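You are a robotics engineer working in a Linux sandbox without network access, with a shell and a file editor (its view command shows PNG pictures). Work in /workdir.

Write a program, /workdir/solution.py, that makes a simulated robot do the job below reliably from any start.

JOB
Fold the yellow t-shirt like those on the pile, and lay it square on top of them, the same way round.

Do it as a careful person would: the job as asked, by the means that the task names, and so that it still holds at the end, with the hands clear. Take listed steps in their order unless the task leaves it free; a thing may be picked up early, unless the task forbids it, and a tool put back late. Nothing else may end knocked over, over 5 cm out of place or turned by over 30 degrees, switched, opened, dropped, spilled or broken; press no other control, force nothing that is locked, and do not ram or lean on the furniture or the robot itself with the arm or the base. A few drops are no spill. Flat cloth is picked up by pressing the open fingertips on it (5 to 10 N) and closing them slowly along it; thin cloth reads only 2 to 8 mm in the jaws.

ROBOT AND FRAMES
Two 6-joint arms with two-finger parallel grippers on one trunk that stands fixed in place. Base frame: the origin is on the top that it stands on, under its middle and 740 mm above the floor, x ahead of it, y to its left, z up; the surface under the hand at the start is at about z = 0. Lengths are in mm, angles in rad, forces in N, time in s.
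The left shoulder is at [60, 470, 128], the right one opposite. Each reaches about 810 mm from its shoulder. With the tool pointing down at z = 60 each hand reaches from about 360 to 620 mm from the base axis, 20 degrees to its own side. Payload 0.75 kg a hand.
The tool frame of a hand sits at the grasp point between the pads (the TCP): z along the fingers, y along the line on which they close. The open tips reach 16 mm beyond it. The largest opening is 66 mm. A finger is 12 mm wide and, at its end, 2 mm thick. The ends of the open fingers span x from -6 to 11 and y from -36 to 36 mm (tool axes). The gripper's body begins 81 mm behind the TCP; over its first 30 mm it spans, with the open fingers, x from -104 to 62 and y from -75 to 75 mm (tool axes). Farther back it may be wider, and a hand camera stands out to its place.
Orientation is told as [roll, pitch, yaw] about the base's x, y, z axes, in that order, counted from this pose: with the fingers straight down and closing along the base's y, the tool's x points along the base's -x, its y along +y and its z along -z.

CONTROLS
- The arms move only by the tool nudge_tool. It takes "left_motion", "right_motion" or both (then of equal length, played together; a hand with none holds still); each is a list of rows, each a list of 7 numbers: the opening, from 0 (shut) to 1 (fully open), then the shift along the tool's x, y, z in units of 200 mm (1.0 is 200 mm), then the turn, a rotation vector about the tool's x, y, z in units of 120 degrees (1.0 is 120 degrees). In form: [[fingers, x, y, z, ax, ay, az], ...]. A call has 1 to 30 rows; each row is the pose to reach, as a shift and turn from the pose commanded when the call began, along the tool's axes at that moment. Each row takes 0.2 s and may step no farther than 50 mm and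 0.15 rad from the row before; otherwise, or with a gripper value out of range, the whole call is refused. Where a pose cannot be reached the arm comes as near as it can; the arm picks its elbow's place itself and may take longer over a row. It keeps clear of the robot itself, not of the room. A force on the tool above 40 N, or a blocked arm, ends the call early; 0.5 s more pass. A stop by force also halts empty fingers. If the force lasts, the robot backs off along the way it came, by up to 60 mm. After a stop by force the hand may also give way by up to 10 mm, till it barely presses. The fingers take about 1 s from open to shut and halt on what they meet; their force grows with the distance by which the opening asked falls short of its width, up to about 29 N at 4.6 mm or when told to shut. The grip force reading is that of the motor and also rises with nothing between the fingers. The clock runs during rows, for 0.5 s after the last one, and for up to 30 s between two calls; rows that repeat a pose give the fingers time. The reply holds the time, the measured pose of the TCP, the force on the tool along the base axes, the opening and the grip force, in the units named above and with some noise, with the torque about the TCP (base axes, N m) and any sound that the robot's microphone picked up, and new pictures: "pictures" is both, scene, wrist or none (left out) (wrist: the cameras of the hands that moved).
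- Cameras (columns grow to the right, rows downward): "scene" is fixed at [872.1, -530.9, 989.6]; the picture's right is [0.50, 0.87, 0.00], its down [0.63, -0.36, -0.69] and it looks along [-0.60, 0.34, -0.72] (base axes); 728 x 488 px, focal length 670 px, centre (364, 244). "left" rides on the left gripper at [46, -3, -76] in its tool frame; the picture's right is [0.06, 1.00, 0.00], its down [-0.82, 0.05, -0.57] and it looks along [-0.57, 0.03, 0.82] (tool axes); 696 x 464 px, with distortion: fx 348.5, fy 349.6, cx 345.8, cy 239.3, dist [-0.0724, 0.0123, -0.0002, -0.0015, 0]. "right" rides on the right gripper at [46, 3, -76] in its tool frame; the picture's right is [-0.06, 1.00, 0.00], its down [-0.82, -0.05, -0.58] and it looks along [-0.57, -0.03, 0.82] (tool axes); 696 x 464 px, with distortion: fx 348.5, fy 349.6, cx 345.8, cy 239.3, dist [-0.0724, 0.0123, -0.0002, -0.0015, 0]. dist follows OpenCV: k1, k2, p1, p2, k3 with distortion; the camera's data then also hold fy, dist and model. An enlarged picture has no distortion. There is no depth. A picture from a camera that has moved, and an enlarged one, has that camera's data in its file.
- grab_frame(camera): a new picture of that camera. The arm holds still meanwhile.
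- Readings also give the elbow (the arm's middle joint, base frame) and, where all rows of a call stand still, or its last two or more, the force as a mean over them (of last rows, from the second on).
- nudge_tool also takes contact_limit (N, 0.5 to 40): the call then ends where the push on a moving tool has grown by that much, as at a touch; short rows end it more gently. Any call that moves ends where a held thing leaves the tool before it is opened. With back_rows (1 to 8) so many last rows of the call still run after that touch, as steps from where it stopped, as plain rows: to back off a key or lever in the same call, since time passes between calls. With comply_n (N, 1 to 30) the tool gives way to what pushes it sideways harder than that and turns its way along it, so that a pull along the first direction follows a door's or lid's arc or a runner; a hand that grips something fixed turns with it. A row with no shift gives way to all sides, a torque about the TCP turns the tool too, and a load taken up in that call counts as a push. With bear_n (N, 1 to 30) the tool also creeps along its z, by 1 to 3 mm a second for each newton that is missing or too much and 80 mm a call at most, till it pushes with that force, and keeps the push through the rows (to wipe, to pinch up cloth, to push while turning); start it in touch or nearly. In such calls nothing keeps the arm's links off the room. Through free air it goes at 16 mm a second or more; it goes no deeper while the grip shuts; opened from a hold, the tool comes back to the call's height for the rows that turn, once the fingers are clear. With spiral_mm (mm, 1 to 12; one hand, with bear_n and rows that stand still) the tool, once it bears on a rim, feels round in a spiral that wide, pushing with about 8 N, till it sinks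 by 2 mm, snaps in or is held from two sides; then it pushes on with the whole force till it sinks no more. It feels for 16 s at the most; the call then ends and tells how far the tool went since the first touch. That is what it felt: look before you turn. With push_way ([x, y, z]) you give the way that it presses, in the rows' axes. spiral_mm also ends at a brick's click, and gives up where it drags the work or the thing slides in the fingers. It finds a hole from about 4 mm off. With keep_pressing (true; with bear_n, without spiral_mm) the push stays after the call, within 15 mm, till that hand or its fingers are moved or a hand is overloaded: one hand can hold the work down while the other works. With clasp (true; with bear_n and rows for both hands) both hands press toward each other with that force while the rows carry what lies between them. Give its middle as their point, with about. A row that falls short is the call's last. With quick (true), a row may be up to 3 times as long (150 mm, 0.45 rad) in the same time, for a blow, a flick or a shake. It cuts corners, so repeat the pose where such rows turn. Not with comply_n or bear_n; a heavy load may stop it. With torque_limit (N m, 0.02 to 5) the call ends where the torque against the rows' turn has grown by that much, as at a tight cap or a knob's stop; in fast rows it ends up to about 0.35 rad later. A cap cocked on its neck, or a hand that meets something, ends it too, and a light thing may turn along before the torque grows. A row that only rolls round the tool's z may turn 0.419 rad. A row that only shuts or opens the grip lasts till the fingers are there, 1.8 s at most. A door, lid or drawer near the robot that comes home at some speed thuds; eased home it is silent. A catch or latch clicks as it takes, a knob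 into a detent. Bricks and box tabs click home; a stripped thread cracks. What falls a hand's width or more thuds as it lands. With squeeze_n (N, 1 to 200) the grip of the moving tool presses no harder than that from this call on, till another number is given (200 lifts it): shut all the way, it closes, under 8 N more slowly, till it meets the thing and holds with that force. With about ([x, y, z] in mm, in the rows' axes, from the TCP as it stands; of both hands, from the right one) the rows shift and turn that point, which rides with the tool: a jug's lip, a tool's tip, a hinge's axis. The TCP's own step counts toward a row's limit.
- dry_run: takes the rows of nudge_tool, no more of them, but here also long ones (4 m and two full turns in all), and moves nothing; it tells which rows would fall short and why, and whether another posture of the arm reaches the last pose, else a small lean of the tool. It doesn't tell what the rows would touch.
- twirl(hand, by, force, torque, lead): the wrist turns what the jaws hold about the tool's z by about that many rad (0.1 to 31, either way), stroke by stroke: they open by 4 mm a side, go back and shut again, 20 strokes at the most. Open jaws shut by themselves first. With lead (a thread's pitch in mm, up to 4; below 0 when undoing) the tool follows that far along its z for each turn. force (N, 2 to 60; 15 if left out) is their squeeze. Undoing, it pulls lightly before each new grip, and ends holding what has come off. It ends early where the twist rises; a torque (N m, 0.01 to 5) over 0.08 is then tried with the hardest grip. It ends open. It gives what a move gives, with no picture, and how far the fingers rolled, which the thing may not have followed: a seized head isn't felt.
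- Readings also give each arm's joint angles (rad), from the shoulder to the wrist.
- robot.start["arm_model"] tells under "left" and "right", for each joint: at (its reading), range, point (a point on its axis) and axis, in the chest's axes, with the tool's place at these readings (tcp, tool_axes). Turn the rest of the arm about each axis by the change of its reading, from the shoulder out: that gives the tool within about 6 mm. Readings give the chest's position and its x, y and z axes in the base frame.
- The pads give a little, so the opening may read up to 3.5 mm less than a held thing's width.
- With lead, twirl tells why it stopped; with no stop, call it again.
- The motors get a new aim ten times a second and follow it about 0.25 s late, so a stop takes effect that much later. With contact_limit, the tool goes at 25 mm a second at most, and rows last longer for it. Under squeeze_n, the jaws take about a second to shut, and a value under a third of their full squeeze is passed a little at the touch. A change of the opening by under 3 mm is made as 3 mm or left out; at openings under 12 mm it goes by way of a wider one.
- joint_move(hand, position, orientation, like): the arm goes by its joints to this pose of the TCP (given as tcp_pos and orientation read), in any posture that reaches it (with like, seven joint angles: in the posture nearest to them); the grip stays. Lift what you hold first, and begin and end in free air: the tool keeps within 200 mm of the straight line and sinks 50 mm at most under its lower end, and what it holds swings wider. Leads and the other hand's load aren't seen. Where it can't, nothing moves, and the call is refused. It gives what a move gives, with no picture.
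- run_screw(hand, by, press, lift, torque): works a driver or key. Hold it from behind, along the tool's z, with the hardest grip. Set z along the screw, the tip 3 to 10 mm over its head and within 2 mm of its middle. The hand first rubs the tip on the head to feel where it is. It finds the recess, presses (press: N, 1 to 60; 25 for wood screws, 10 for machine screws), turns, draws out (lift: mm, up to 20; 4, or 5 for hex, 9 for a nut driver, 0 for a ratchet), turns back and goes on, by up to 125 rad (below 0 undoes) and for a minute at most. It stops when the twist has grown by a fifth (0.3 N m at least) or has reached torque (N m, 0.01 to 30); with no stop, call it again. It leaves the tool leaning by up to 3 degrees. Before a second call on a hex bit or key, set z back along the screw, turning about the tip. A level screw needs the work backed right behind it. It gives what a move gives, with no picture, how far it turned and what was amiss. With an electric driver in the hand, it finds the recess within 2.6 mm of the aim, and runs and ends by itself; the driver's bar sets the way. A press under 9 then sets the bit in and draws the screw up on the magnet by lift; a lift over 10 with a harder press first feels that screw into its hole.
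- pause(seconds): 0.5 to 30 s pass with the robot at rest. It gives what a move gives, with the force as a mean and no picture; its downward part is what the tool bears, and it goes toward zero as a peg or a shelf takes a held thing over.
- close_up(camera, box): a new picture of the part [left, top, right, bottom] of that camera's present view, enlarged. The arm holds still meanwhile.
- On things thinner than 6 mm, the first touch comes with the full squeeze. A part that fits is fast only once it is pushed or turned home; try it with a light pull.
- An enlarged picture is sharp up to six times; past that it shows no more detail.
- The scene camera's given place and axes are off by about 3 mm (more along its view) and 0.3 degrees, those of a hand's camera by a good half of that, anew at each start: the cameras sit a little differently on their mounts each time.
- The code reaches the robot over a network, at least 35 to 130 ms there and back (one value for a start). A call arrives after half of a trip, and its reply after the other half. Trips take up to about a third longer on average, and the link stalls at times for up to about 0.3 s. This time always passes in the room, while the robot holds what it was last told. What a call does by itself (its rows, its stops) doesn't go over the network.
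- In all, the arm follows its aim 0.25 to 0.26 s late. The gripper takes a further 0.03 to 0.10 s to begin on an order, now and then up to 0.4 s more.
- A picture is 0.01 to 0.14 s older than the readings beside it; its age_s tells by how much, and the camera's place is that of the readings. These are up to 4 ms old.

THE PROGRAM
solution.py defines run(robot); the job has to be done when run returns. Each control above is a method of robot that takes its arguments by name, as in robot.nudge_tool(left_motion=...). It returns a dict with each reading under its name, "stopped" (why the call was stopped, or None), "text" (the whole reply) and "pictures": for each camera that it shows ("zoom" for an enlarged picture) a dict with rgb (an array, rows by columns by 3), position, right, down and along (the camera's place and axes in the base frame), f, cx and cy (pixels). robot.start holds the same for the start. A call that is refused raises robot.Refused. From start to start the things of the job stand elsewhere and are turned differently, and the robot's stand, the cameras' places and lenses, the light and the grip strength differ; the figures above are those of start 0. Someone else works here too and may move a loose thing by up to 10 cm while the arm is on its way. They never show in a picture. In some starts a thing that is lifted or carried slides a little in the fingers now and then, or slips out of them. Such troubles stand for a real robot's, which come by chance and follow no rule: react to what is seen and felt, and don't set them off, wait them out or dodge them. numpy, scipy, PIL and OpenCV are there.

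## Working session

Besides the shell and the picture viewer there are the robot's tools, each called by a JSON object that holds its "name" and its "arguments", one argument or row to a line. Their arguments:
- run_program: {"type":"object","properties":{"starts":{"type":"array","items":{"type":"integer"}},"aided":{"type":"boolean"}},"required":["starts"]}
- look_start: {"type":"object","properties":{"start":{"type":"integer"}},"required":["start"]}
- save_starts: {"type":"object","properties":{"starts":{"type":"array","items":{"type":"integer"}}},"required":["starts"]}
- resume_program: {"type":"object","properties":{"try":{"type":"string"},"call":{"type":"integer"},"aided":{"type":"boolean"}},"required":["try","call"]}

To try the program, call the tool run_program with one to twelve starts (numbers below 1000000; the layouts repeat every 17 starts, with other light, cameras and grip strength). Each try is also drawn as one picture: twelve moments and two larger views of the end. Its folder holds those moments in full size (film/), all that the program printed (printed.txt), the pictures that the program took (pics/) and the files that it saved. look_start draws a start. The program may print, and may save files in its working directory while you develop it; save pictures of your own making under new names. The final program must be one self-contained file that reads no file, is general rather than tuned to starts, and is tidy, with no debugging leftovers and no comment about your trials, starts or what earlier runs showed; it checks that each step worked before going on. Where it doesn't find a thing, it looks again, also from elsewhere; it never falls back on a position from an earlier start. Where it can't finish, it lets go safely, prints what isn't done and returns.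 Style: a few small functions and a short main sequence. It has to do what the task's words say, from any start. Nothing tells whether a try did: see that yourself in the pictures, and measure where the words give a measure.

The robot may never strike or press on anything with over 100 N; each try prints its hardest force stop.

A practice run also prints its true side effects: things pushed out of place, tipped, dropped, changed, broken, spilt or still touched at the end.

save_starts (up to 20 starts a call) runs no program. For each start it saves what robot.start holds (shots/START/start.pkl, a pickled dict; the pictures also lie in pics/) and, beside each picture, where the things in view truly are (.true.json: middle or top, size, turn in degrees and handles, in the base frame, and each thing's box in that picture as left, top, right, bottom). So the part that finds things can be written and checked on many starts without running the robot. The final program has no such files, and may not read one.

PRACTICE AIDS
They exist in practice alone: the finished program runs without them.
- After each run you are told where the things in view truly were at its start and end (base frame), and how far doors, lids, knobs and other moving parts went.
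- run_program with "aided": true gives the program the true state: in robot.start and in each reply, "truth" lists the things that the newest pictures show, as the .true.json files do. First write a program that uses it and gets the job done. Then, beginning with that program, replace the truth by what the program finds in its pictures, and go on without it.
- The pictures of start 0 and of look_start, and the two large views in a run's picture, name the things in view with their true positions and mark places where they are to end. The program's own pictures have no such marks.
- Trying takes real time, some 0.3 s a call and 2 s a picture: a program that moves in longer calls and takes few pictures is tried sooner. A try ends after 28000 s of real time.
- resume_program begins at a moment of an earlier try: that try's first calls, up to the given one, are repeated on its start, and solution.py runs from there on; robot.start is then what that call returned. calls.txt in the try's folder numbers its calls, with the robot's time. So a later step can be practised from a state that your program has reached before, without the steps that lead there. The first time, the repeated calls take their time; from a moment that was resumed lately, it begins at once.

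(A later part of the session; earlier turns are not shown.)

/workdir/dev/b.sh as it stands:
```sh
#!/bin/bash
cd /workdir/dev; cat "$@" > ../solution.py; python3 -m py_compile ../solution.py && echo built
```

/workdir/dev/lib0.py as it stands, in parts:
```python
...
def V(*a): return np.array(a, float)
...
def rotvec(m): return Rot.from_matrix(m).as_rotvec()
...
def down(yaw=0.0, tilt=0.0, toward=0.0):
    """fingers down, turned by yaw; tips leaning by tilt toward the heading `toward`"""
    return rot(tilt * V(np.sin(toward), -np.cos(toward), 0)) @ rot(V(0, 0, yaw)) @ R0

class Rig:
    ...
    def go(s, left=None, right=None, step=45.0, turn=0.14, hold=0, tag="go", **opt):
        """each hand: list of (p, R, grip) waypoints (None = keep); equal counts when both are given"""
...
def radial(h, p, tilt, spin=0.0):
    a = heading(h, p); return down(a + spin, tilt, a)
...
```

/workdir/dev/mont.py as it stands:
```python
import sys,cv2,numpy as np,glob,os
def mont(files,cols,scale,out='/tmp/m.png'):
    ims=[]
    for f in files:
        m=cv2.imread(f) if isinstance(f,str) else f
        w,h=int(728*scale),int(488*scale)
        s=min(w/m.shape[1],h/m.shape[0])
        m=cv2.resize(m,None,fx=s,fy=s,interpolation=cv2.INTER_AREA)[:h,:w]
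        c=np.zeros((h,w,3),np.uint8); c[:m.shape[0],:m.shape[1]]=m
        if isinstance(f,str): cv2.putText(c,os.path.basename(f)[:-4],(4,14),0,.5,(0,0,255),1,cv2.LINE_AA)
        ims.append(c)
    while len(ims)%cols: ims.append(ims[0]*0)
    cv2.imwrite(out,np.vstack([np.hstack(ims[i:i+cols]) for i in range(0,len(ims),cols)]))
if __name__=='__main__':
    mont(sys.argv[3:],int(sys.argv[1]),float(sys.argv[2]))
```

{"name": "run_program", "arguments": {
  "starts": [13,9,14,0],
  "aided": true
}}

```text
start 13: the program ran to its end; ended at 15 s after 6 calls; force stops 0; side effects: child tee is still touched; picture: runs/004_start13/film.png
truly, at the start (base frame, mm): yellow t-shirt middle [367.0, -168.0, 22.0], its own corners (two of the hem, then the upper outer ends) [[326.0, -206.0, 3.0], [369.0, -161.0, 2.0], [417.0, -217.0, 1.0], [289.0, -73.0, 2.0]], the middle of its top edge [399.0, -121.0, 2.0], 21% lying open; folded green t-shirt middle [321.0, -485.0, 31.0], turned -89.0 degrees; wicker basket middle [590.0, 380.0, 35.0], turned -6.0 degrees
truly, at the end (base frame, mm): yellow t-shirt middle [291.0, -149.0, 19.0], its own corners (two of the hem, then the upper outer ends) [[266.0, -148.0, 1.0], [335.0, -141.0, 1.0], [412.0, -215.0, 1.0], [193.0, -66.0, 1.0]], the middle of its top edge [349.0, -98.0, 3.0], 27% lying open; folded green t-shirt middle [321.0, -485.0, 31.0], turned -89.0 degrees; folded white t-shirt middle [320.0, -493.0, 10.0], turned -91.0 degrees
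0]}
  2 press      t=5.6 l p=[303.3 -90.2  21.7] dp=[  2.9  -3.3 -13.3] dr=[ 0.007 -0.012  0.   ] F=[-4.1, 10.0, 7.7] gap=39.4 gf=0.0 stop=None
   truth {'centre': [367.0, -168.0, 21.0], 'corners': [[458.0, -106.0, 11.0], [283.0, -77.0, 9.0], [265.0, -219.0, 13.0], [399.0, -257.0, 18.0]], 'top_z': 64.0, 'own_corners': [[326.0, -206.0, 3.0], [369.0, -162.0, 2.0], [417.0, -217.0, 1.0], [292.0, -74.0, 1.0]], 'lies_open': 0.21, 'neck': [400.0, -121.0, 2.0]}
  3 close      t=8.9 l p=[310.  -90.4  18.6] dp=[ 6.7 -0.2 -3.1] dr=[-0.006 -0.005  0.007] F=[-2.9, 7.5, 9.9] gap=1.8 gf=28.2 stop=None
   truth {'centre': [366.0, -170.0, 21.0], 'corners': [[458.0, -105.0, 11.0], [290.0, -82.0, 1.0], [265.0, -222.0, 13.0], [400.0, -258.0, 16.0]], 'top_z': 64.0, 'own_corners': [[325.0, -207.0, 3.0], [369.0, -162.0, 2.0], [417.0, -217.0, 1.0], [290.0, -82.0, 1.0]], 'lies_open': 0.21, 'neck': [399.0, -122.0, 2.0]}
wall 30.561483144760132
  4 go         t=11.3 l p=[301.7 -88.7 157.9] dp=[ -28.3 -208.7 -522.1] dr=[ 1.046  0.887 -0.017] F=[-1.8, 1.2, -0.7] gap=1.6 gf=28.0 stop=None
  4 go         t=11.3 r p=[ 330.4 -400.6  303. ] dp=[ 0.4 -0.6  3. ] dr=[-0.218  0.203 -0.456] F=[0.4, 1.3, 3.0] gap=66.0 gf=0.1 stop=None
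   truth {'centre': [353.0, -152.0, 52.0], 'corners': [[453.0, -103.0, 2.0], [258.0, -50.0, 5.0], [253.0, -133.0, 32.0], [412.0, -236.0, 2.0]], 'top_z': 160.0, 'own_corners': [[306.0, -149.0, 3.0], [365.0, -153.0, 2.0], [412.0, -215.0, 1.0], [269.0, -49.0, 1.0]], 'lies_open': 0.2, 'neck': [398.0, -117.0, 2.0]}
wall 42.52972459793091
  5 go         t=13.1 l p=[ 170.3 -110.2   18.5] dp=[-159.7 -590.2  -41.5] dr=[0.046 0.16  0.261] F=[1.3, -1.0, 3.8] gap=1.6 gf=28.3 stop=None
   truth {'centre': [291.0, -149.0, 19.0], 'corners': [[399.0, -76.0, 8.0], [183.0, -71.0, 3.0], [198.0, -203.0, 13.0], [413.0, -236.0, 4.0]], 'top_z': 51.0, 'own_corners': [[266.0, -148.0, 1.0], [335.0, -141.0, 1.0], [412.0, -215.0, 1.0], [193.0, -66.0, 1.0]], 'lies_open': 0.27, 'neck': [349.0, -98.0, 3.0]}
  6 go         t=15.2 r p=[ 413.4 -158.2  319.5] dp=[133.4 -58.2 -80.5] dr=[-0.064  0.171 -0.423] F=[-6.8, -4.9, -7.2] gap=66.0 gf=0.0 stop=None
   truth {'centre': [291.0, -149.0, 19.0], 'corners': [[399.0, -76.0, 9.0], [182.0, -71.0, 3.0], [197.0, -203.0, 13.0], [413.0, -236.0, 4.0]], 'top_z': 51.0, 'own_corners': [[266.0, -148.0, 1.0], [335.0, -141.0, 1.0], [412.0, -215.0, 1.0], [193.0, -66.0, 1.0]], 'lies_open': 0.27, 'neck': [349.0, -98.0, 3.0]}
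wall 66.14204335212708 1798238708.7536726

start 9: the program ran to its end; ended at 23 s after 6 calls; force stops 0; side effects: child tee is still touched; picture: runs/004_start9/film.png
truly, at the start (base frame, mm): yellow t-shirt middle [260.0, 65.0, 22.0], its own corners (two of the hem, then the upper outer ends) [[217.0, 30.0, 3.0], [263.0, 72.0, 2.0], [308.0, 14.0, 1.0], [189.0, 166.0, 2.0]], the middle of its top edge [296.0, 111.0, 2.0], 22% lying open; folded green t-shirt middle [321.0, -335.0, 31.0], turned -89.0 degrees; folded white t-shirt middle [320.0, -343.0, 10.0], turned -91.0 degrees
truly, at the end (base frame, mm): yellow t-shirt middle [351.0, -74.0, 447.0], its own corners (two of the hem, then the upper outer ends) [[307.0, -82.0, 455.0], [320.0, -106.0, 393.0], [419.0, -90.0, 260.0], [273.0, -15.0, 425.0]], the middle of its top edge [342.0, -59.0, 316.0], 11% lying open; folded green t-shirt middle [321.0, -335.0, 31.0], turned -89.0 degrees
, 2.0]}
  2 press      t=4.7 l p=[202.3 151.   24.3] dp=[  2.9  -0.3 -10.7] dr=[-0.012 -0.013  0.005] F=[0.4, -0.7, 3.9] gap=39.9 gf=0.1 stop=None
   truth {'centre': [260.0, 66.0, 21.0], 'corners': [[355.0, 123.0, 10.0], [180.0, 163.0, 8.0], [157.0, 22.0, 14.0], [287.0, -25.0, 19.0]], 'top_z': 64.0, 'own_corners': [[217.0, 30.0, 3.0], [263.0, 72.0, 2.0], [308.0, 14.0, 1.0], [190.0, 166.0, 1.0]], 'lies_open': 0.22, 'neck': [296.0, 111.0, 2.0]}
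  3 close      t=12.6 l p=[204.8 151.6  22.1] dp=[ 2.5  0.6 -2.2] dr=[ 0.002 -0.002  0.004] F=[0.5, 1.7, 8.8] gap=7.2 gf=3.7 stop=None
   truth {'centre': [258.0, 66.0, 21.0], 'corners': [[355.0, 123.0, 11.0], [188.0, 163.0, 5.0], [155.0, 20.0, 13.0], [287.0, -25.0, 19.0]], 'top_z': 64.0, 'own_corners': [[216.0, 30.0, 3.0], [263.0, 72.0, 2.0], [308.0, 14.0, 1.0], [188.0, 163.0, 5.0]], 'lies_open': 0.22, 'neck': [295.0, 111.0, 2.0]}
wall 52.58074450492859
  4 go         t=18.9 l p=[335.4 116.3 669.4] dp=[  5.4  -3.7 -10.6] dr=[ 0.016  0.018 -0.009] F=[-1.1, 0.6, -2.3] gap=2.1 gf=31.4 stop=None
  4 go         t=18.9 r p=[ 328.3 -402.   298.3] dp=[-1.7 -2.  -1.7] dr=[ 0.015  0.004 -0.002] F=[-1.9, 1.1, -0.1] gap=66.0 gf=0.2 stop=None
   truth {'centre': [357.0, 88.0, 544.0], 'corners': [[437.0, 61.0, 437.0], [365.0, 162.0, 378.0], [260.0, 72.0, 524.0], [357.0, -4.0, 536.0]], 'top_z': 697.0, 'own_corners': [[341.0, 57.0, 561.0], [369.0, 8.0, 482.0], [414.0, 86.0, 357.0], [268.0, 76.0, 510.0]], 'lies_open': 0.11, 'neck': [339.0, 89.0, 415.0]}
wall 79.97846460342407
  5 go         t=20.6 l p=[330.6 -60.4 571. ] dp=[   0.6 -540.4  511. ] dr=[-1.077 -0.576  0.174] F=[-1.9, 5.7, -5.6] gap=2.1 gf=30.6 stop=None
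   truth {'centre': [345.0, -94.0, 444.0], 'corners': [[413.0, -138.0, 335.0], [374.0, -18.0, 278.0], [245.0, -105.0, 428.0], [330.0, -183.0, 435.0]], 'top_z': 598.0, 'own_corners': [[326.0, -124.0, 459.0], [347.0, -176.0, 381.0], [403.0, -104.0, 256.0], [253.0, -103.0, 413.0]], 'lies_open': 0.11, 'neck': [324.0, -98.0, 315.0]}
  6 go         t=23.0 r p=[ 277.4 -105.6  400.5] dp=[-2.6 -5.6  0.5] dr=[0.01  0.001 0.003] F=[-2.4, -4.5, -3.2] gap=66.0 gf=0.1 stop=None
   truth {'centre': [351.0, -72.0, 447.0], 'corners': [[391.0, -5.0, 295.0], [285.0, 8.0, 439.0], [275.0, -85.0, 451.0], [400.0, -153.0, 402.0]], 'top_z': 600.0, 'own_corners': [[307.0, -82.0, 455.0], [319.0, -106.0, 392.0], [419.0, -86.0, 260.0], [283.0, 0.0, 425.0]], 'lies_open': 0.11, 'neck': [332.0, -59.0, 317.0]}
wall 97.30777597427368 1798238735.0778043

start 14: the program ran to its end; ended at 26 s after 6 calls; force stops 0; side effects: child tee is still touched; picture: runs/004_start14/film.png
truly, at the start (base frame, mm): yellow t-shirt middle [329.0, -153.0, 22.0], its own corners (two of the hem, then the upper outer ends) [[278.0, -175.0, 3.0], [334.0, -148.0, 2.0], [360.0, -216.0, 1.0], [289.0, -37.0, 2.0]], the middle of its top edge [376.0, -120.0, 2.0], 22% lying open; folded green t-shirt middle [321.0, -485.0, 31.0], turned -89.0 degrees; wicker basket middle [590.0, 380.0, 35.0], turned -6.0 degrees
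truly, at the end (base frame, mm): yellow t-shirt middle [274.0, 654.0, 216.0], its own corners (two of the hem, then the upper outer ends) [[268.0, 596.0, 207.0], [279.0, 609.0, 112.0], [336.0, 655.0, 28.0], [200.0, 638.0, 200.0]], the middle of its top edge [235.0, 662.0, 110.0], 12% lying open
t=5.6 l p=[297.7 -57.7  23.8] dp=[  2.8  -3.7 -11.2] dr=[ 0.007 -0.01  -0.003] F=[-3.6, 7.3, 9.0] gap=39.0 gf=0.0 stop=None
   truth {'centre': [329.0, -153.0, 21.0], 'corners': [[437.0, -125.0, 10.0], [281.0, -39.0, 8.0], [217.0, -167.0, 13.0], [330.0, -248.0, 18.0]], 'top_z': 64.0, 'own_corners': [[278.0, -175.0, 3.0], [334.0, -148.0, 2.0], [360.0, -216.0, 1.0], [291.0, -39.0, 2.0]], 'lies_open': 0.22, 'neck': [376.0, -120.0, 2.0]}
  3 close      t=14.0 l p=[300.6 -60.3  22.6] dp=[ 2.9 -2.6 -1.2] dr=[-0.009 -0.011  0.006] F=[-3.1, 7.2, 8.4] gap=6.2 gf=7.2 stop=None
   truth {'centre': [329.0, -154.0, 21.0], 'corners': [[437.0, -125.0, 11.0], [286.0, -42.0, 1.0], [216.0, -168.0, 14.0], [330.0, -248.0, 17.0]], 'top_z': 64.0, 'own_corners': [[278.0, -175.0, 3.0], [334.0, -148.0, 2.0], [360.0, -216.0, 1.0], [297.0, -44.0, 6.0]], 'lies_open': 0.21, 'neck': [376.0, -120.0, 2.0]}
wall 47.62560725212097
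  4 go         t=17.4 l p=[295.8 -54.3 226. ] dp=[ -34.2 -174.3 -454. ] dr=[ 1.221  0.642 -0.258] F=[-1.8, 3.2, -0.3] gap=3.0 gf=32.6 stop=None
  4 go         t=17.4 r p=[ 328.7 -400.   298.6] dp=[-1.3  0.  -1.4] dr=[-0.005  0.004 -0.003] F=[-4.3, 2.2, -3.5] gap=66.0 gf=0.1 stop=None
   truth {'centre': [318.0, -104.0, 95.0], 'corners': [[424.0, -149.0, 1.0], [213.0, -12.0, 63.0], [210.0, -21.0, 59.0], [348.0, -231.0, 5.0]], 'top_z': 230.0, 'own_corners': [[277.0, -80.0, 75.0], [304.0, -97.0, 2.0], [355.0, -212.0, 1.0], [219.0, -12.0, 49.0]], 'lies_open': 0.18, 'neck': [381.0, -97.0, 2.0]}
wall 63.36524057388306
  5 go         t=23.3 l p=[277.8 645.9 379.5] dp=[-52.2 165.9 319.5] dr=[ 1.19   0.64  -0.271] F=[-4.9, -0.4, -3.3] gap=2.8 gf=33.1 stop=None
   truth {'centre': [275.0, 660.0, 215.0], 'corners': [[352.0, 635.0, 100.0], [302.0, 755.0, 66.0], [202.0, 688.0, 218.0], [274.0, 574.0, 199.0]], 'top_z': 375.0, 'own_corners': [[272.0, 602.0, 204.0], [284.0, 619.0, 110.0], [338.0, 679.0, 28.0], [203.0, 642.0, 197.0]], 'lies_open': 0.13, 'neck': [236.0, 665.0, 110.0]}
  6 go         t=25.6 r p=[ 278.9 -103.1  397.3] dp=[-1.1 -3.1 -2.7] dr=[ 0.011 -0.008  0.005] F=[-3.7, -5.7, -5.0] gap=66.0 gf=0.0 stop=None
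   truth {'centre': [274.0, 654.0, 216.0], 'corners': [[354.0, 623.0, 102.0], [308.0, 737.0, 61.0], [205.0, 697.0, 211.0], [269.0, 569.0, 203.0]], 'top_z': 375.0, 'own_corners': [[267.0, 596.0, 207.0], [279.0, 609.0, 112.0], [336.0, 655.0, 28.0], [199.0, 638.0, 200.0]], 'lies_open': 0.12, 'neck': [235.0, 661.0, 110.0]}
wall 109.29642105102539 1798238752.4975946

start 0: the program ran to its end; ended at 9 s after 6 calls; force stops 0; side effects: none; picture: runs/004_start0/film.png
truly, at the start (base frame, mm): yellow t-shirt middle [262.0, -155.0, 22.0], its own corners (two of the hem, then the upper outer ends) [[236.0, -204.0, 3.0], [261.0, -148.0, 2.0], [325.0, -184.0, 1.0], [156.0, -91.0, 2.0]], the middle of its top edge [276.0, -99.0, 2.0], 22% lying open; folded green t-shirt middle [321.0, -485.0, 31.0], turned -89.0 degrees; folded white t-shirt middle [320.0, -493.0, 10.0], turned -91.0 degrees
truly, at the end (base frame, mm): yellow t-shirt middle [262.0, -155.0, 22.0], its own corners (two of the hem, then the upper outer ends) [[236.0, -204.0, 3.0], [261.0, -148.0, 2.0], [325.0, -184.0, 1.0], [156.0, -91.0, 2.0]], the middle of its top edge [276.0, -99.0, 2.0], 22% lying open; folded green t-shirt middle [321.0, -485.0, 31.0], turned -89.0 degrees; folded white t-shirt middle [320.0, -493.0, 10.0], turned -91.0 degrees
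0, -99.0, 2.0]}
  2 press      t=3.4 l p=[190.1 -86.5 150.5] dp=[ 18.7  13.8 115.5] dr=[0.028 0.013 0.085] F=[-0.4, -0.8, 3.1] gap=39.9 gf=0.0 stop=None
   truth {'centre': [262.0, -155.0, 22.0], 'corners': [[323.0, -228.0, 17.0], [327.0, -65.0, 11.0], [147.0, -97.0, 5.0], [185.0, -236.0, 15.0]], 'top_z': 65.0, 'own_corners': [[236.0, -204.0, 3.0], [261.0, -148.0, 2.0], [325.0, -184.0, 1.0], [156.0, -91.0, 2.0]], 'lies_open': 0.22, 'neck': [276.0, -99.0, 2.0]}
  3 close      t=5.8 l p=[190.5 -88.1 138.7] dp=[  0.4  -1.6 -11.8] dr=[0.008 0.001 0.001] F=[-0.6, -0.3, 2.2] gap=0.0 gf=23.0 stop=None
   truth {'centre': [262.0, -155.0, 22.0], 'corners': [[323.0, -228.0, 17.0], [327.0, -65.0, 11.0], [147.0, -97.0, 5.0], [185.0, -236.0, 15.0]], 'top_z': 65.0, 'own_corners': [[236.0, -204.0, 3.0], [261.0, -148.0, 2.0], [325.0, -184.0, 1.0], [156.0, -91.0, 2.0]], 'lies_open': 0.22, 'neck': [276.0, -99.0, 2.0]}
wall 6.490613698959351
  4 go         t=6.5 l p=[190.3 -87.7 138.2] dp=[-139.7 -207.7 -541.8] dr=[0.836 1.207 0.243] F=[0.0, 0.4, -0.5] gap=0.0 gf=22.6 stop=None
  4 go         t=6.5 r p=[ 332.1 -399.8  299.2] dp=[ 2.1  0.2 -0.8] dr=[-0.656  0.651 -1.348] F=[4.9, 1.8, 4.0] gap=66.1 gf=0.0 stop=None
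   truth {'centre': [262.0, -155.0, 22.0], 'corners': [[323.0, -228.0, 17.0], [327.0, -65.0, 11.0], [147.0, -97.0, 5.0], [185.0, -236.0, 15.0]], 'top_z': 65.0, 'own_corners': [[236.0, -204.0, 3.0], [261.0, -148.0, 2.0], [325.0, -184.0, 1.0], [156.0, -91.0, 2.0]], 'lies_open': 0.22, 'neck': [276.0, -99.0, 2.0]}
wall 9.607603311538696
  5 go         t=7.3 l p=[190.3 -87.7 138.2] dp=[-139.7 -567.7   78.2] dr=[0.074 0.135 0.721] F=[-0.7, 1.2, 0.9] gap=0.0 gf=22.1 stop=None
   truth {'centre': [262.0, -155.0, 22.0], 'corners': [[323.0, -228.0, 17.0], [327.0, -65.0, 11.0], [147.0, -97.0, 5.0], [185.0, -236.0, 15.0]], 'top_z': 65.0, 'own_corners': [[236.0, -204.0, 3.0], [261.0, -148.0, 2.0], [325.0, -184.0, 1.0], [156.0, -91.0, 2.0]], 'lies_open': 0.22, 'neck': [276.0, -99.0, 2.0]}
  6 go         t=9.2 r p=[ 504.1 -343.5  198.5] dp=[ 224.1 -243.5 -201.5] dr=[-0.4    0.458 -1.332] F=[-16.0, -4.1, -8.2] gap=66.1 gf=0.0 stop=None
   truth {'centre': [262.0, -155.0, 22.0], 'corners': [[323.0, -228.0, 17.0], [327.0, -65.0, 11.0], [147.0, -97.0, 5.0], [185.0, -236.0, 15.0]], 'top_z': 65.0, 'own_corners': [[236.0, -204.0, 3.0], [261.0, -148.0, 2.0], [325.0, -184.0, 1.0], [156.0, -91.0, 2.0]], 'lies_open': 0.22, 'neck': [276.0, -99.0, 2.0]}
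wall 15.061062574386597 1798238658.0774
```

```bash
cd /workdir/runs; grep wall 00[4-7]*/printed.txt
```

```text
004_start0/printed.txt:wall 1798238643.0163372
004_start0/printed.txt:wall 6.490613698959351
004_start0/printed.txt:wall 9.607603311538696
004_start0/printed.txt:wall 15.061062574386597 1798238658.0774
004_start13/printed.txt:wall 1798238642.6116288
004_start13/printed.txt:wall 30.561483144760132
004_start13/printed.txt:wall 42.52972459793091
004_start13/printed.txt:wall 66.14204335212708 1798238708.7536726
004_start14/printed.txt:wall 1798238643.201173
004_start14/printed.txt:wall 47.62560725212097
004_start14/printed.txt:wall 63.36524057388306
004_start14/printed.txt:wall 109.29642105102539 1798238752.4975946
004_start9/printed.txt:wall 1798238637.770028
004_start9/printed.txt:wall 52.58074450492859
004_start9/printed.txt:wall 79.97846460342407
004_start9/printed.txt:wall 97.30777597427368 1798238735.0778043
```

```bash
cd /workdir/runs; python3 - <<'EOF'
import pickle
std=('time_s','left_','right_','chest','left joints','right joints')
for s in (0,9,13,14):
    L=pickle.load(open(f'004_start{s}/log.pkl','rb'))
    for i,(t,r) in enumerate(L):
        ex=[l for l in r['text'].split('\n') if not l.startswith(std)]
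        print(s,i+1,t,ex,[k for k in r if not k.startswith(std) and k not in('text','stopped','pictures','truth')])
EOF
python3 /workdir/dev/mont.py 3 0.7 004_start9/pics/00{3,4}_{scene,left,right}.png 004_start14/pics/004_{scene,left,right}.png
```

```text
0 1 go ["left hand out of reach, approached as far as the arm can: row 5 (row 5: the arm would meet the robot's body; short by 29.0 mm and 0.087 rad)"] ['left hand out of reach, approached as far as the arm can']
0 2 press [] []
0 3 close [] []
0 4 go ["left hand out of reach, approached as far as the arm can: row 1 (row 1: the arm would meet the robot's body; short by 5.0 mm and 0.0 rad)"] ['left hand out of reach, approached as far as the arm can']
0 5 go ["left hand out of reach, approached as far as the arm can: row 1 (row 1: the arm would meet the robot's body; short by 42.0 mm and 0.035 rad)"] ['left hand out of reach, approached as far as the arm can']
0 6 go ['right hand out of reach, approached as far as the arm can: row 6 (row 6: joint 5 at its end (1 is at the shoulder); short by 36.0 mm and 0.087 rad)'] ['right hand out of reach, approached as far as the arm can']
9 1 go [] []
9 2 press [] []
9 3 close [] []
9 4 go [] []
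9 5 go ['left hand out of reach, approached as far as the arm can: row 5 (row 5: the arm is stretched; short by 10.0 mm and 0.017 rad)'] ['left hand out of reach, approached as far as the arm can']
9 6 go ['right hand out of reach, approached as far as the arm can: row 8 (row 8: joint 5 at its end (1 is at the shoulder); short by 3.0 mm and 0.0 rad)'] ['right hand out of reach, approached as far as the arm can']
13 1 go [] []
13 2 press [] []
13 3 close [] []
13 4 go ['left hand out of reach, approached as far as the arm can: row 9 (row 9: the arm is stretched; short by 6.0 mm and 0.0 rad)'] ['left hand out of reach, approached as far as the arm can']
13 5 go ["left hand out of reach, approached as far as the arm can: row 5 (row 5: the arm would meet the robot's body; short by 9.0 mm and 0.0 rad)"] ['left hand out of reach, approached as far as the arm can']
13 6 go ['right hand out of reach, approached as far as the arm can: row 7 (row 7: joint 5 at its end (1 is at the shoulder); short by 27.0 mm and 0.07 rad)'] ['right hand out of reach, approached as far as the arm can']
14 1 go [] []
14 2 press [] []
14 3 close [] []
14 4 go ['left hand out of reach, approached as far as the arm can: row 13 (row 13: the arm is stretched; short by 11.0 mm and 0.0 rad)'] ['left hand out of reach, approached as far as the arm can']
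14 5 go [] []
14 6 go ['right hand out of reach, approached as far as the arm can: row 8 (row 8: joint 5 at its end (1 is at the shoulder); short by 5.0 mm and 0.017 rad)'] ['right hand out of reach, approached as far as the arm can'][ WARN:0@0.030] global loadsave.cpp:275 findDecoder imread_('004_start9/pics/003_right.png'): can't open/read file: check file path/integrity
Traceback (most recent call last):
  File "/workdir/dev/mont.py", line 15, in <module>
    mont(sys.argv[3:],int(sys.argv[1]),float(sys.argv[2]))
    ~~~~^^^^^^^^^^^^^^^^^^^^^^^^^^^^^^^^^^^^^^^^^^^^^^^^^^
  File "/workdir/dev/mont.py", line 7, in mont
    s=min(w/m.shape[1],h/m.shape[0])
            ^^^^^^^
AttributeError: 'NoneType' object has no attribute 'shape'
```

View /tmp/m.png

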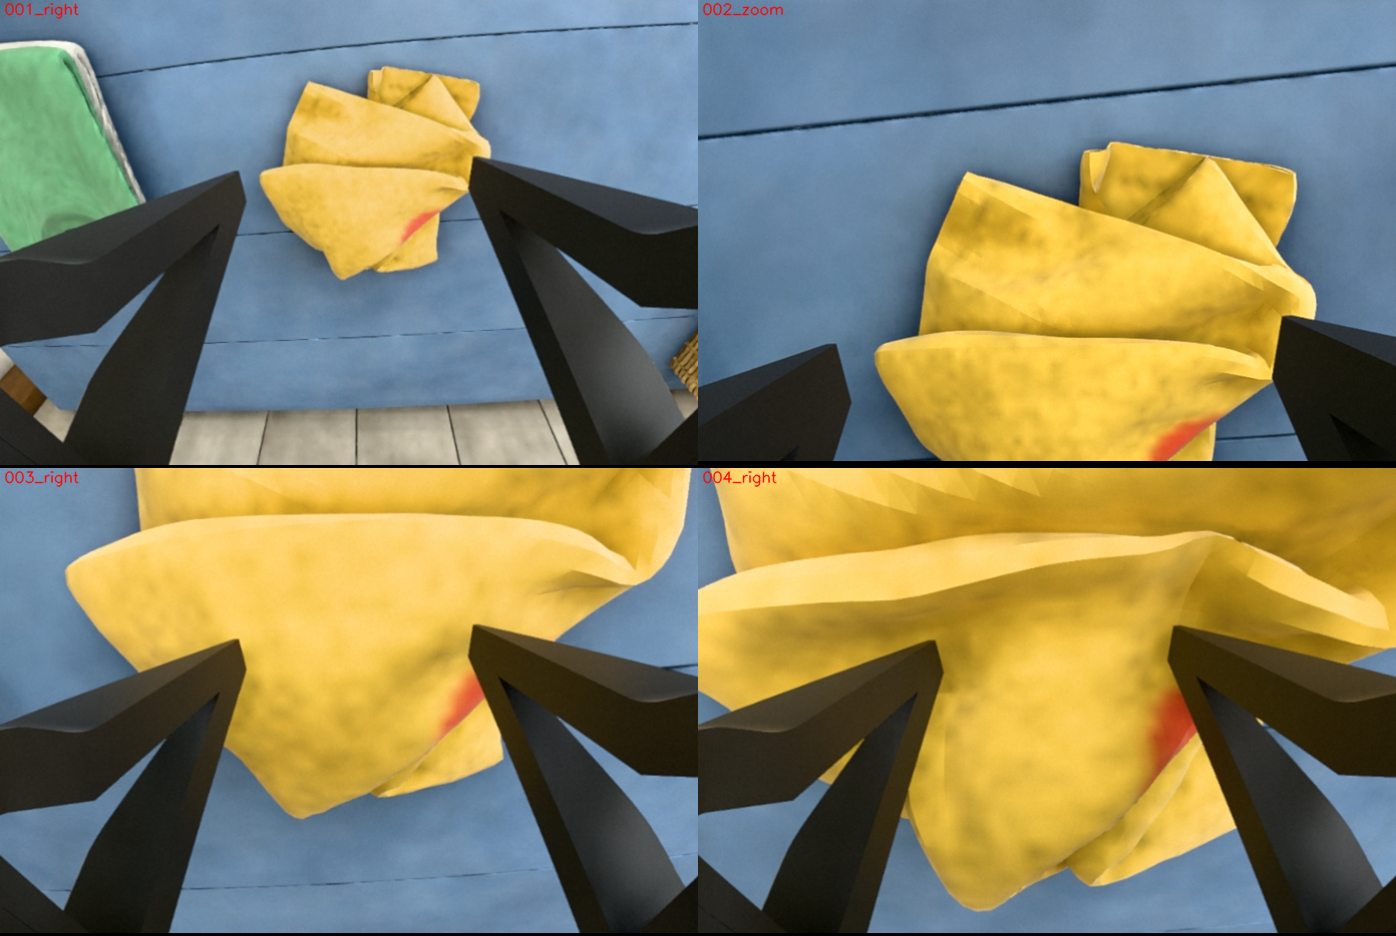

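```bash
cd /workdir/runs; python3 /workdir/dev/mont.py 3 0.7 004_start9/pics/00{2,3}_left.png 004_start9/pics/004_{scene,right}.png 004_start14/pics/004_{scene,right}.png 004_start14/pics/005_scene.png 004_start13/pics/005_scene.png 004_start9/pics/005_scene.png
```

```text
[ WARN:0@0.006] global loadsave.cpp:275 findDecoder imread_('004_start9/pics/002_left.png'): can't open/read file: check file path/integrity
Traceback (most recent call last):
  File "/workdir/dev/mont.py", line 15, in <module>
    mont(sys.argv[3:],int(sys.argv[1]),float(sys.argv[2]))
    ~~~~^^^^^^^^^^^^^^^^^^^^^^^^^^^^^^^^^^^^^^^^^^^^^^^^^^
  File "/workdir/dev/mont.py", line 7, in mont
    s=min(w/m.shape[1],h/m.shape[0])
            ^^^^^^^
AttributeError: 'NoneType' object has no attribute 'shape'
```

View /tmp/m.png

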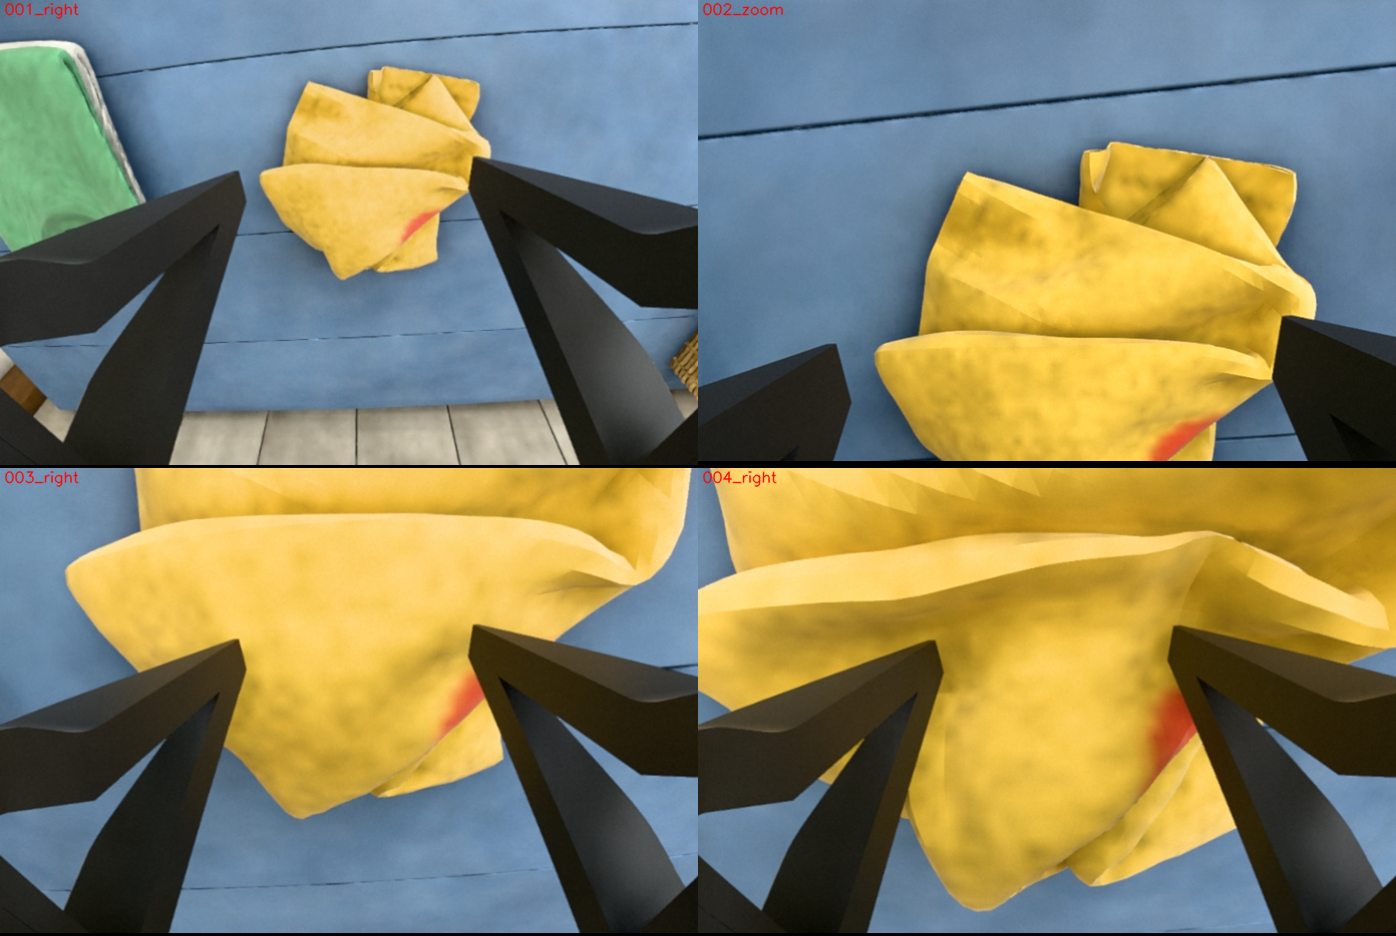

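```bash
cd /workdir/runs; sed -i "s/^    ims=\[\]/    ims=[]\n    if os.path.exists(out): os.remove(out)\n    files=[f for f in files if not isinstance(f,str) or os.path.exists(f)]/" ../dev/mont.py; ls 004_start9/pics | grep png | tr '\n' ' '; python3 /workdir/dev/mont.py 3 0.6 004_start9/pics/003_left.png 004_start9/pics/004_{scene,right}.png 004_start14/pics/004_{scene,right}.png 004_start14/pics/005_scene.png 004_start13/pics/005_scene.png 004_start9/pics/005_scene.png  004_start9/pics/006_right.png
```

```text
000_left.png 000_right.png 000_scene.png 001_left.png 001_right.png 001_scene.png 003_left.png 003_scene.png 004_left.png 004_right.png 004_scene.png 005_left.png 005_scene.png 006_right.png 006_scene.png 
```

View /tmp/m.png

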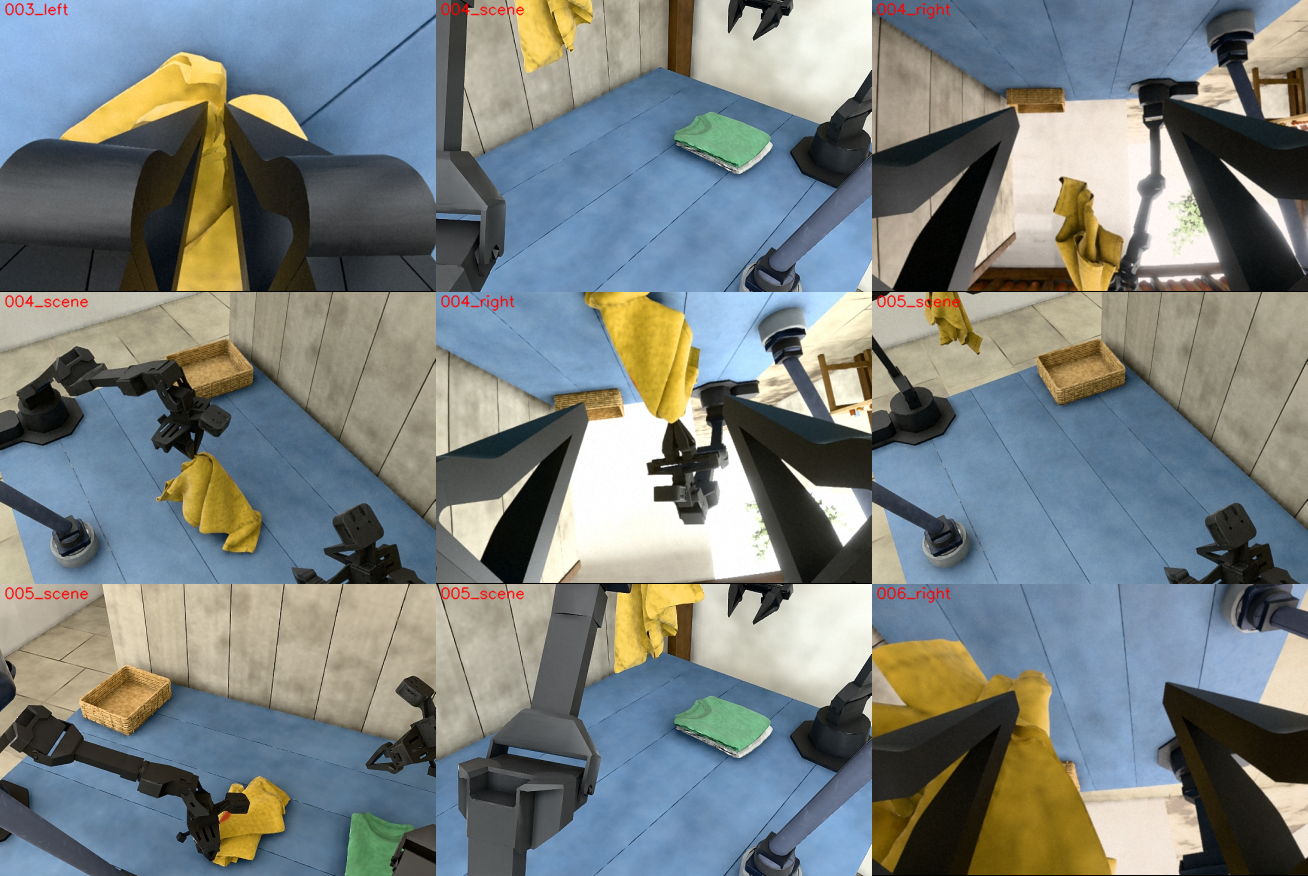

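```bash
cd /workdir/dev; cat > e3.py <<'EOF'
def rows_for(g, h, poses):
    p0, Q0 = g.cmd[h]
    return [[1.0, *map(float, Q0.T @ (p - p0) / 200), *map(float, rotvec(Q0.T @ R) / (2 * np.pi / 3))] for p, R in poses]
def run(robot):
    g = Rig(robot); out = []
    import io, contextlib
    with contextlib.redirect_stdout(io.StringIO()):
        g.go(left=[(V(350,300,250), down(), 1)], right=[(V(350, -470, 250), down(), 1)])
    def test(tag, **paths):
        try: t = robot.dry_run(**{h + "_motion": rows_for(g, h, w) for h, w in paths.items()})["text"]
        except robot.Refused as e: t = "REFUSED " + str(e)
        out.append((tag, t))
    for z in (18, 120, 250):
        for y in (250, 200, 150, 100, 50, 0, -50, -100):
            for yaw in (0, -1.57, 1.57, -0.785):
                test(("pole", z, y, yaw), left=[(V(250, 200, 200), down(yaw)), (V(230, y, z), down(yaw)), (V(30, y, z), down(yaw))])
    for y in (100, 0, -100, -200):
        for z in (18, 300, 550):
            t = .6 if z < 500 else 1.5
            a, b = V(300, y, z), V(30, y, z)
            test(("pole_t", z, y, t), left=[(V(300, 100, 250), radial("left", a, .8)), (a, radial("left", a, t)), (b, radial("left", b, t))])
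    for yl, yr in ((0, 0), (-1.57, 1.57), (1.57, -1.57), (1.57, 1.57), (-.785, .785)):
        for t in (0, .3, .6):
            L, R = down(yl, t, -1.57), down(yr, t, 1.57)
            test(("hands_y", yl, yr, t), left=[(V(330, 200, 50), L), (V(330, 0, 50), L)], right=[(V(330, -200, 50), R), (V(330, 0, 50), R)])
            test(("hands_x", yl, yr, t), left=[(V(400, 200, 50), L), (V(430, 0, 50), L), (V(320, 0, 50), L)], right=[(V(210, -200, 50), R), (V(210, 0, 50), R), (V(320, 0, 50), R)])
    for t in (.5, .7, .9, 1.1, 1.3):
        test(("table", t), left=[(V(400, 100, 100), down(0, t, -1.57)), (V(400, 100, -50), down(0, t, -1.57))])
    for r in (250, 200, 150, 100):
        test(("near", r), left=[(V(360, 470, 18), down()), (V(60 + r, 470, 18), down())])
    open("dry.txt", "w").write("\n".join(f"{a} {b}" for a, b in out))
EOF
./b.sh lib0.py e3.py
```

```text
built
```

{"name": "run_program", "arguments": {
  "starts": [13]
}}

```text
start 13: the program ran to its end; ended at 8 s after 148 calls; force stops 0; side effects: none; picture: runs/005_start13/film.png
truly, at the start (base frame, mm): yellow t-shirt middle [367.0, -168.0, 22.0], its own corners (two of the hem, then the upper outer ends) [[326.0, -206.0, 3.0], [369.0, -161.0, 2.0], [417.0, -217.0, 1.0], [289.0, -73.0, 2.0]], the middle of its top edge [399.0, -121.0, 2.0], 21% lying open; folded green t-shirt middle [321.0, -485.0, 31.0], turned -89.0 degrees; wicker basket middle [590.0, 380.0, 35.0], turned -6.0 degrees
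truly, at the end (base frame, mm): yellow t-shirt middle [367.0, -168.0, 22.0], its own corners (two of the hem, then the upper outer ends) [[326.0, -206.0, 3.0], [369.0, -161.0, 2.0], [417.0, -217.0, 1.0], [289.0, -73.0, 2.0]], the middle of its top edge [399.0, -121.0, 2.0], 21% lying open; folded green t-shirt middle [321.0, -485.0, 31.0], turned -89.0 degrees; folded white t-shirt middle [320.0, -493.0, 10.0], turned -91.0 degrees; wicker basket middle [590.0, 380.0, 35.0], turned -6.0 degrees
```

```bash
cd /workdir/runs; python3 - <<'EOF'
import re,glob,ast
f=sorted(glob.glob('*/dry.txt'))[-1]
txt=open(f).read().replace("\nright hand"," | right hand").split('\n')
print(txt[0]); print(txt[-30])
from collections import defaultdict
D=defaultdict(list)
for l in txt:
    if not l.startswith('('): continue
    k=ast.literal_eval(l[:l.index(')')+1])
    m=re.findall(r"row (\d+): ([^;]*); short by ([\d.]+)",l)
    s=' '.join(f"r{a}:{b.replace('the arm would meet','').replace('the arm is','').replace('the robot','').strip()[-9:]}:{float(c):.0f}" for a,b,c in m) or 'ok'
    if k[0]=='pole': D[k[:3]].append(s)
    else: D[k[:-1]].append(f"{k[-1]}>"+s)
for k,v in D.items(): print(k,' | '.join(v))
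EOF
```

```text
('pole', 18, 250, 0) left hand would fall short: row 3 (row 3: the arm would meet the robot's body; short by 81.0 mm and 0.0 rad; no clear posture reaches the last pose from here; it does with the tool turned by [-0.367, 0.367, 0.0] rad about the base axes)
('hands_x', -1.57, 1.57, 0.3) left hand would fall short: row 3 (row 3: the arm would meet the other arm; short by 26.0 mm and 0.0 rad; another posture of the arm reaches the last pose) | right hand would fall short: row 3 (row 3: the arm would meet the other arm; short by 26.0 mm and 0.0 rad; another posture of the arm reaches the last pose)
('pole', 18, 250) r3:'s body:81 | r3:'s body:82 | r3:'s body:82 | r3:'s body:81
('pole', 18, 200) r3:'s body:94 | r3:'s body:93 | r3:'s body:93 | r3:'s body:94
('pole', 18, 150) r3:'s body:105 | r3:'s body:104 | r3:'s body:104 | r3:'s body:105
('pole', 18, 100) r3:'s body:116 | r3:'s body:116 | r3:'s body:116 | r3:'s body:116
('pole', 18, 50) r3:'s body:129 | r3:'s body:128 | r3:'s body:128 | r3:'s body:129
('pole', 18, 0) r3:'s body:140 | r3:'s body:139 | r3:'s body:139 | r3:'s body:140
('pole', 18, -50) r3:'s body:151 | r3:'s body:152 | r3:'s body:152 | r3:'s body:152
('pole', 18, -100) r3:'s body:164 | r3:'s body:164 | r3:'s body:164 | r3:'s body:164
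('pole', 120, 250) r3:'s body:83 | r3:'s body:82 | r3:'s body:82 | r3:'s body:84
('pole', 120, 200) r3:'s body:95 | r3:'s body:94 | r3:'s body:94 | r3:'s body:95
('pole', 120, 150) r3:'s body:106 | r3:'s body:107 | r3:'s body:106 | r3:'s body:106
('pole', 120, 100) r3:'s body:118 | r3:'s body:117 | r3:'s body:117 | r3:'s body:119
('pole', 120, 50) r3:'s body:130 | r3:'s body:129 | r3:'s body:129 | r3:'s body:130
('pole', 120, 0) r3:'s body:141 | r3:'s body:142 | r3:'s body:142 | r3:'s body:141
('pole', 120, -50) r3:'s body:154 | r3:'s body:153 | r3:'s body:153 | r3:'s body:154
('pole', 120, -100) r2:stretched:24 | r2:stretched:26 | r2:stretched:26 | r2:stretched:25
('pole', 250, 250) r3:'s body:85 | r3:'s body:85 | r3:'s body:85 | r3:'s body:85
('pole', 250, 200) r3:'s body:97 | r3:'s body:97 | r3:'s body:97 | r3:'s body:98
('pole', 250, 150) r3:'s body:109 | r3:'s body:109 | r3:'s body:109 | r3:'s body:109
('pole', 250, 100) r3:'s body:120 | r3:'s body:120 | r3:'s body:120 | r3:'s body:120
('pole', 250, 50) r3:'s body:132 | r3:'s body:131 | r3:'s body:131 | r3:'s body:132
('pole', 250, 0) r3:'s body:144 | r3:'s body:143 | r3:'s body:143 | r3:'s body:144
('pole', 250, -50) r2:stretched:33 | r2:stretched:37 | r2:stretched:35 | r2:stretched:33
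('pole', 250, -100) r2:stretched:81 | r2:stretched:83 | r2:stretched:83 | r2:stretched:81
('pole_t', 18, 100) 0.6>r3:'s body:110
('pole_t', 300, 100) 0.6>r3:'s body:116
('pole_t', 550, 100) 1.5>r3:'s body:114
('pole_t', 18, 0) 0.6>r3:'s body:135
('pole_t', 300, 0) 0.6>r3:'s body:142
('pole_t', 550, 0) 1.5>r3:'s body:142
('pole_t', 18, -100) 0.6>r3:'s body:161
('pole_t', 300, -100) 0.6>r3:'s body:166
('pole_t', 550, -100) 1.5>r3:'s body:169
('pole_t', 18, -200) 0.6>r3:'s body:186
('pole_t', 300, -200) 0.6>r2:stretched:82
('pole_t', 550, -200) 1.5>r2:stretched:97
('hands_y', 0, 0) 0>r2:other arm:46 r2:other arm:41 | 0.3>ok | 0.6>ok
('hands_x', 0, 0) 0>r2:stretched:7 r3:other arm:51 | 0.3>ok | 0.6>ok
('hands_y', -1.57, 1.57) 0>r2:other arm:61 r2:other arm:70 | 0.3>r2:other arm:32 r2:other arm:31 | 0.6>ok
('hands_x', -1.57, 1.57) 0>r2:stretched:8 r3:other arm:26 | 0.3>r3:other arm:26 r3:other arm:26 | 0.6>ok
('hands_y', 1.57, -1.57) 0>r2:other arm:45 r2:other arm:40 | 0.3>ok | 0.6>ok
('hands_x', 1.57, -1.57) 0>r2:shoulder):7 r3:other arm:26 | 0.3>ok | 0.6>ok
('hands_y', 1.57, 1.57) 0>r2:other arm:61 r2:other arm:70 | 0.3>r2:other arm:32 r2:other arm:31 | 0.6>ok
('hands_x', 1.57, 1.57) 0>r2:shoulder):7 r3:other arm:26 | 0.3>r3:other arm:26 r3:other arm:24 | 0.6>ok
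('hands_y', -0.785, 0.785) 0>r2:other arm:46 r2:other arm:41 | 0.3>r2:other arm:10 | 0.6>ok
('hands_x', -0.785, 0.785) 0>r2:stretched:7 r3:other arm:26 | 0.3>r3:other arm:50 r3:other arm:51 | 0.6>ok
('table',) 0.5>ok | 0.7>ok | 0.9>ok | 1.1>ok | 1.3>ok
('near',) 250>ok | 200>ok | 150>ok | 100>r2:'s body:35
```

```bash
cd /workdir/dev; cat > vis0.py <<'EOF'
import numpy as np, cv2, pickle
def project(cam, P):
    d = P - cam["position"]
    z = d @ cam["along"]; ok = z > 1; z = np.where(ok, z, 1)
    x, y = d @ cam["right"] / z, d @ cam["down"] / z
    if "dist" in cam:
        k1, k2, p1, p2, k3 = cam["dist"]; r2 = x * x + y * y; ok &= r2 < 2.2
        s = 1 + k1 * r2 + k2 * r2 ** 2 + k3 * r2 ** 3
        x, y = x * s + 2 * p1 * x * y + p2 * (r2 + 2 * x * x), y * s + p1 * (r2 + 2 * y * y) + 2 * p2 * x * y
    return np.where(ok, cam["f"] * x + cam["cx"], -9), np.where(ok, cam.get("fy", cam["f"]) * y + cam["cy"], -9)
def top(cam, z=0, res=2.0, xr=(-100, 850), yr=(-750, 750)):
    X, Yy = np.meshgrid(np.arange(xr[1], xr[0], -res), np.arange(yr[1], yr[0], -res), indexing="ij")
    u, v = project(cam, np.stack([X, Yy, 0 * X + z], -1))
    return cv2.remap(cam["rgb"], u.astype(np.float32), v.astype(np.float32), cv2.INTER_LINEAR)
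EOF
python3 - <<'EOF'
from vis0 import *
rows=[]
for s in (0,9,13,14):
    d=pickle.load(open(f'/workdir/shots/{s}/start.pkl','rb'))
    ims=[top(d['pictures'][c],res=3.0)[...,::-1].copy() for c in ('scene','left','right')]
    for m in ims:
        for x in range(0,800,200): cv2.line(m,(0,int((850-x)/3)),(8,int((850-x)/3)),(0,0,255),1)
    rows.append(np.hstack(ims))
cv2.imwrite('/tmp/m.png',np.vstack(rows))
EOF
```

```text
(no output)
```

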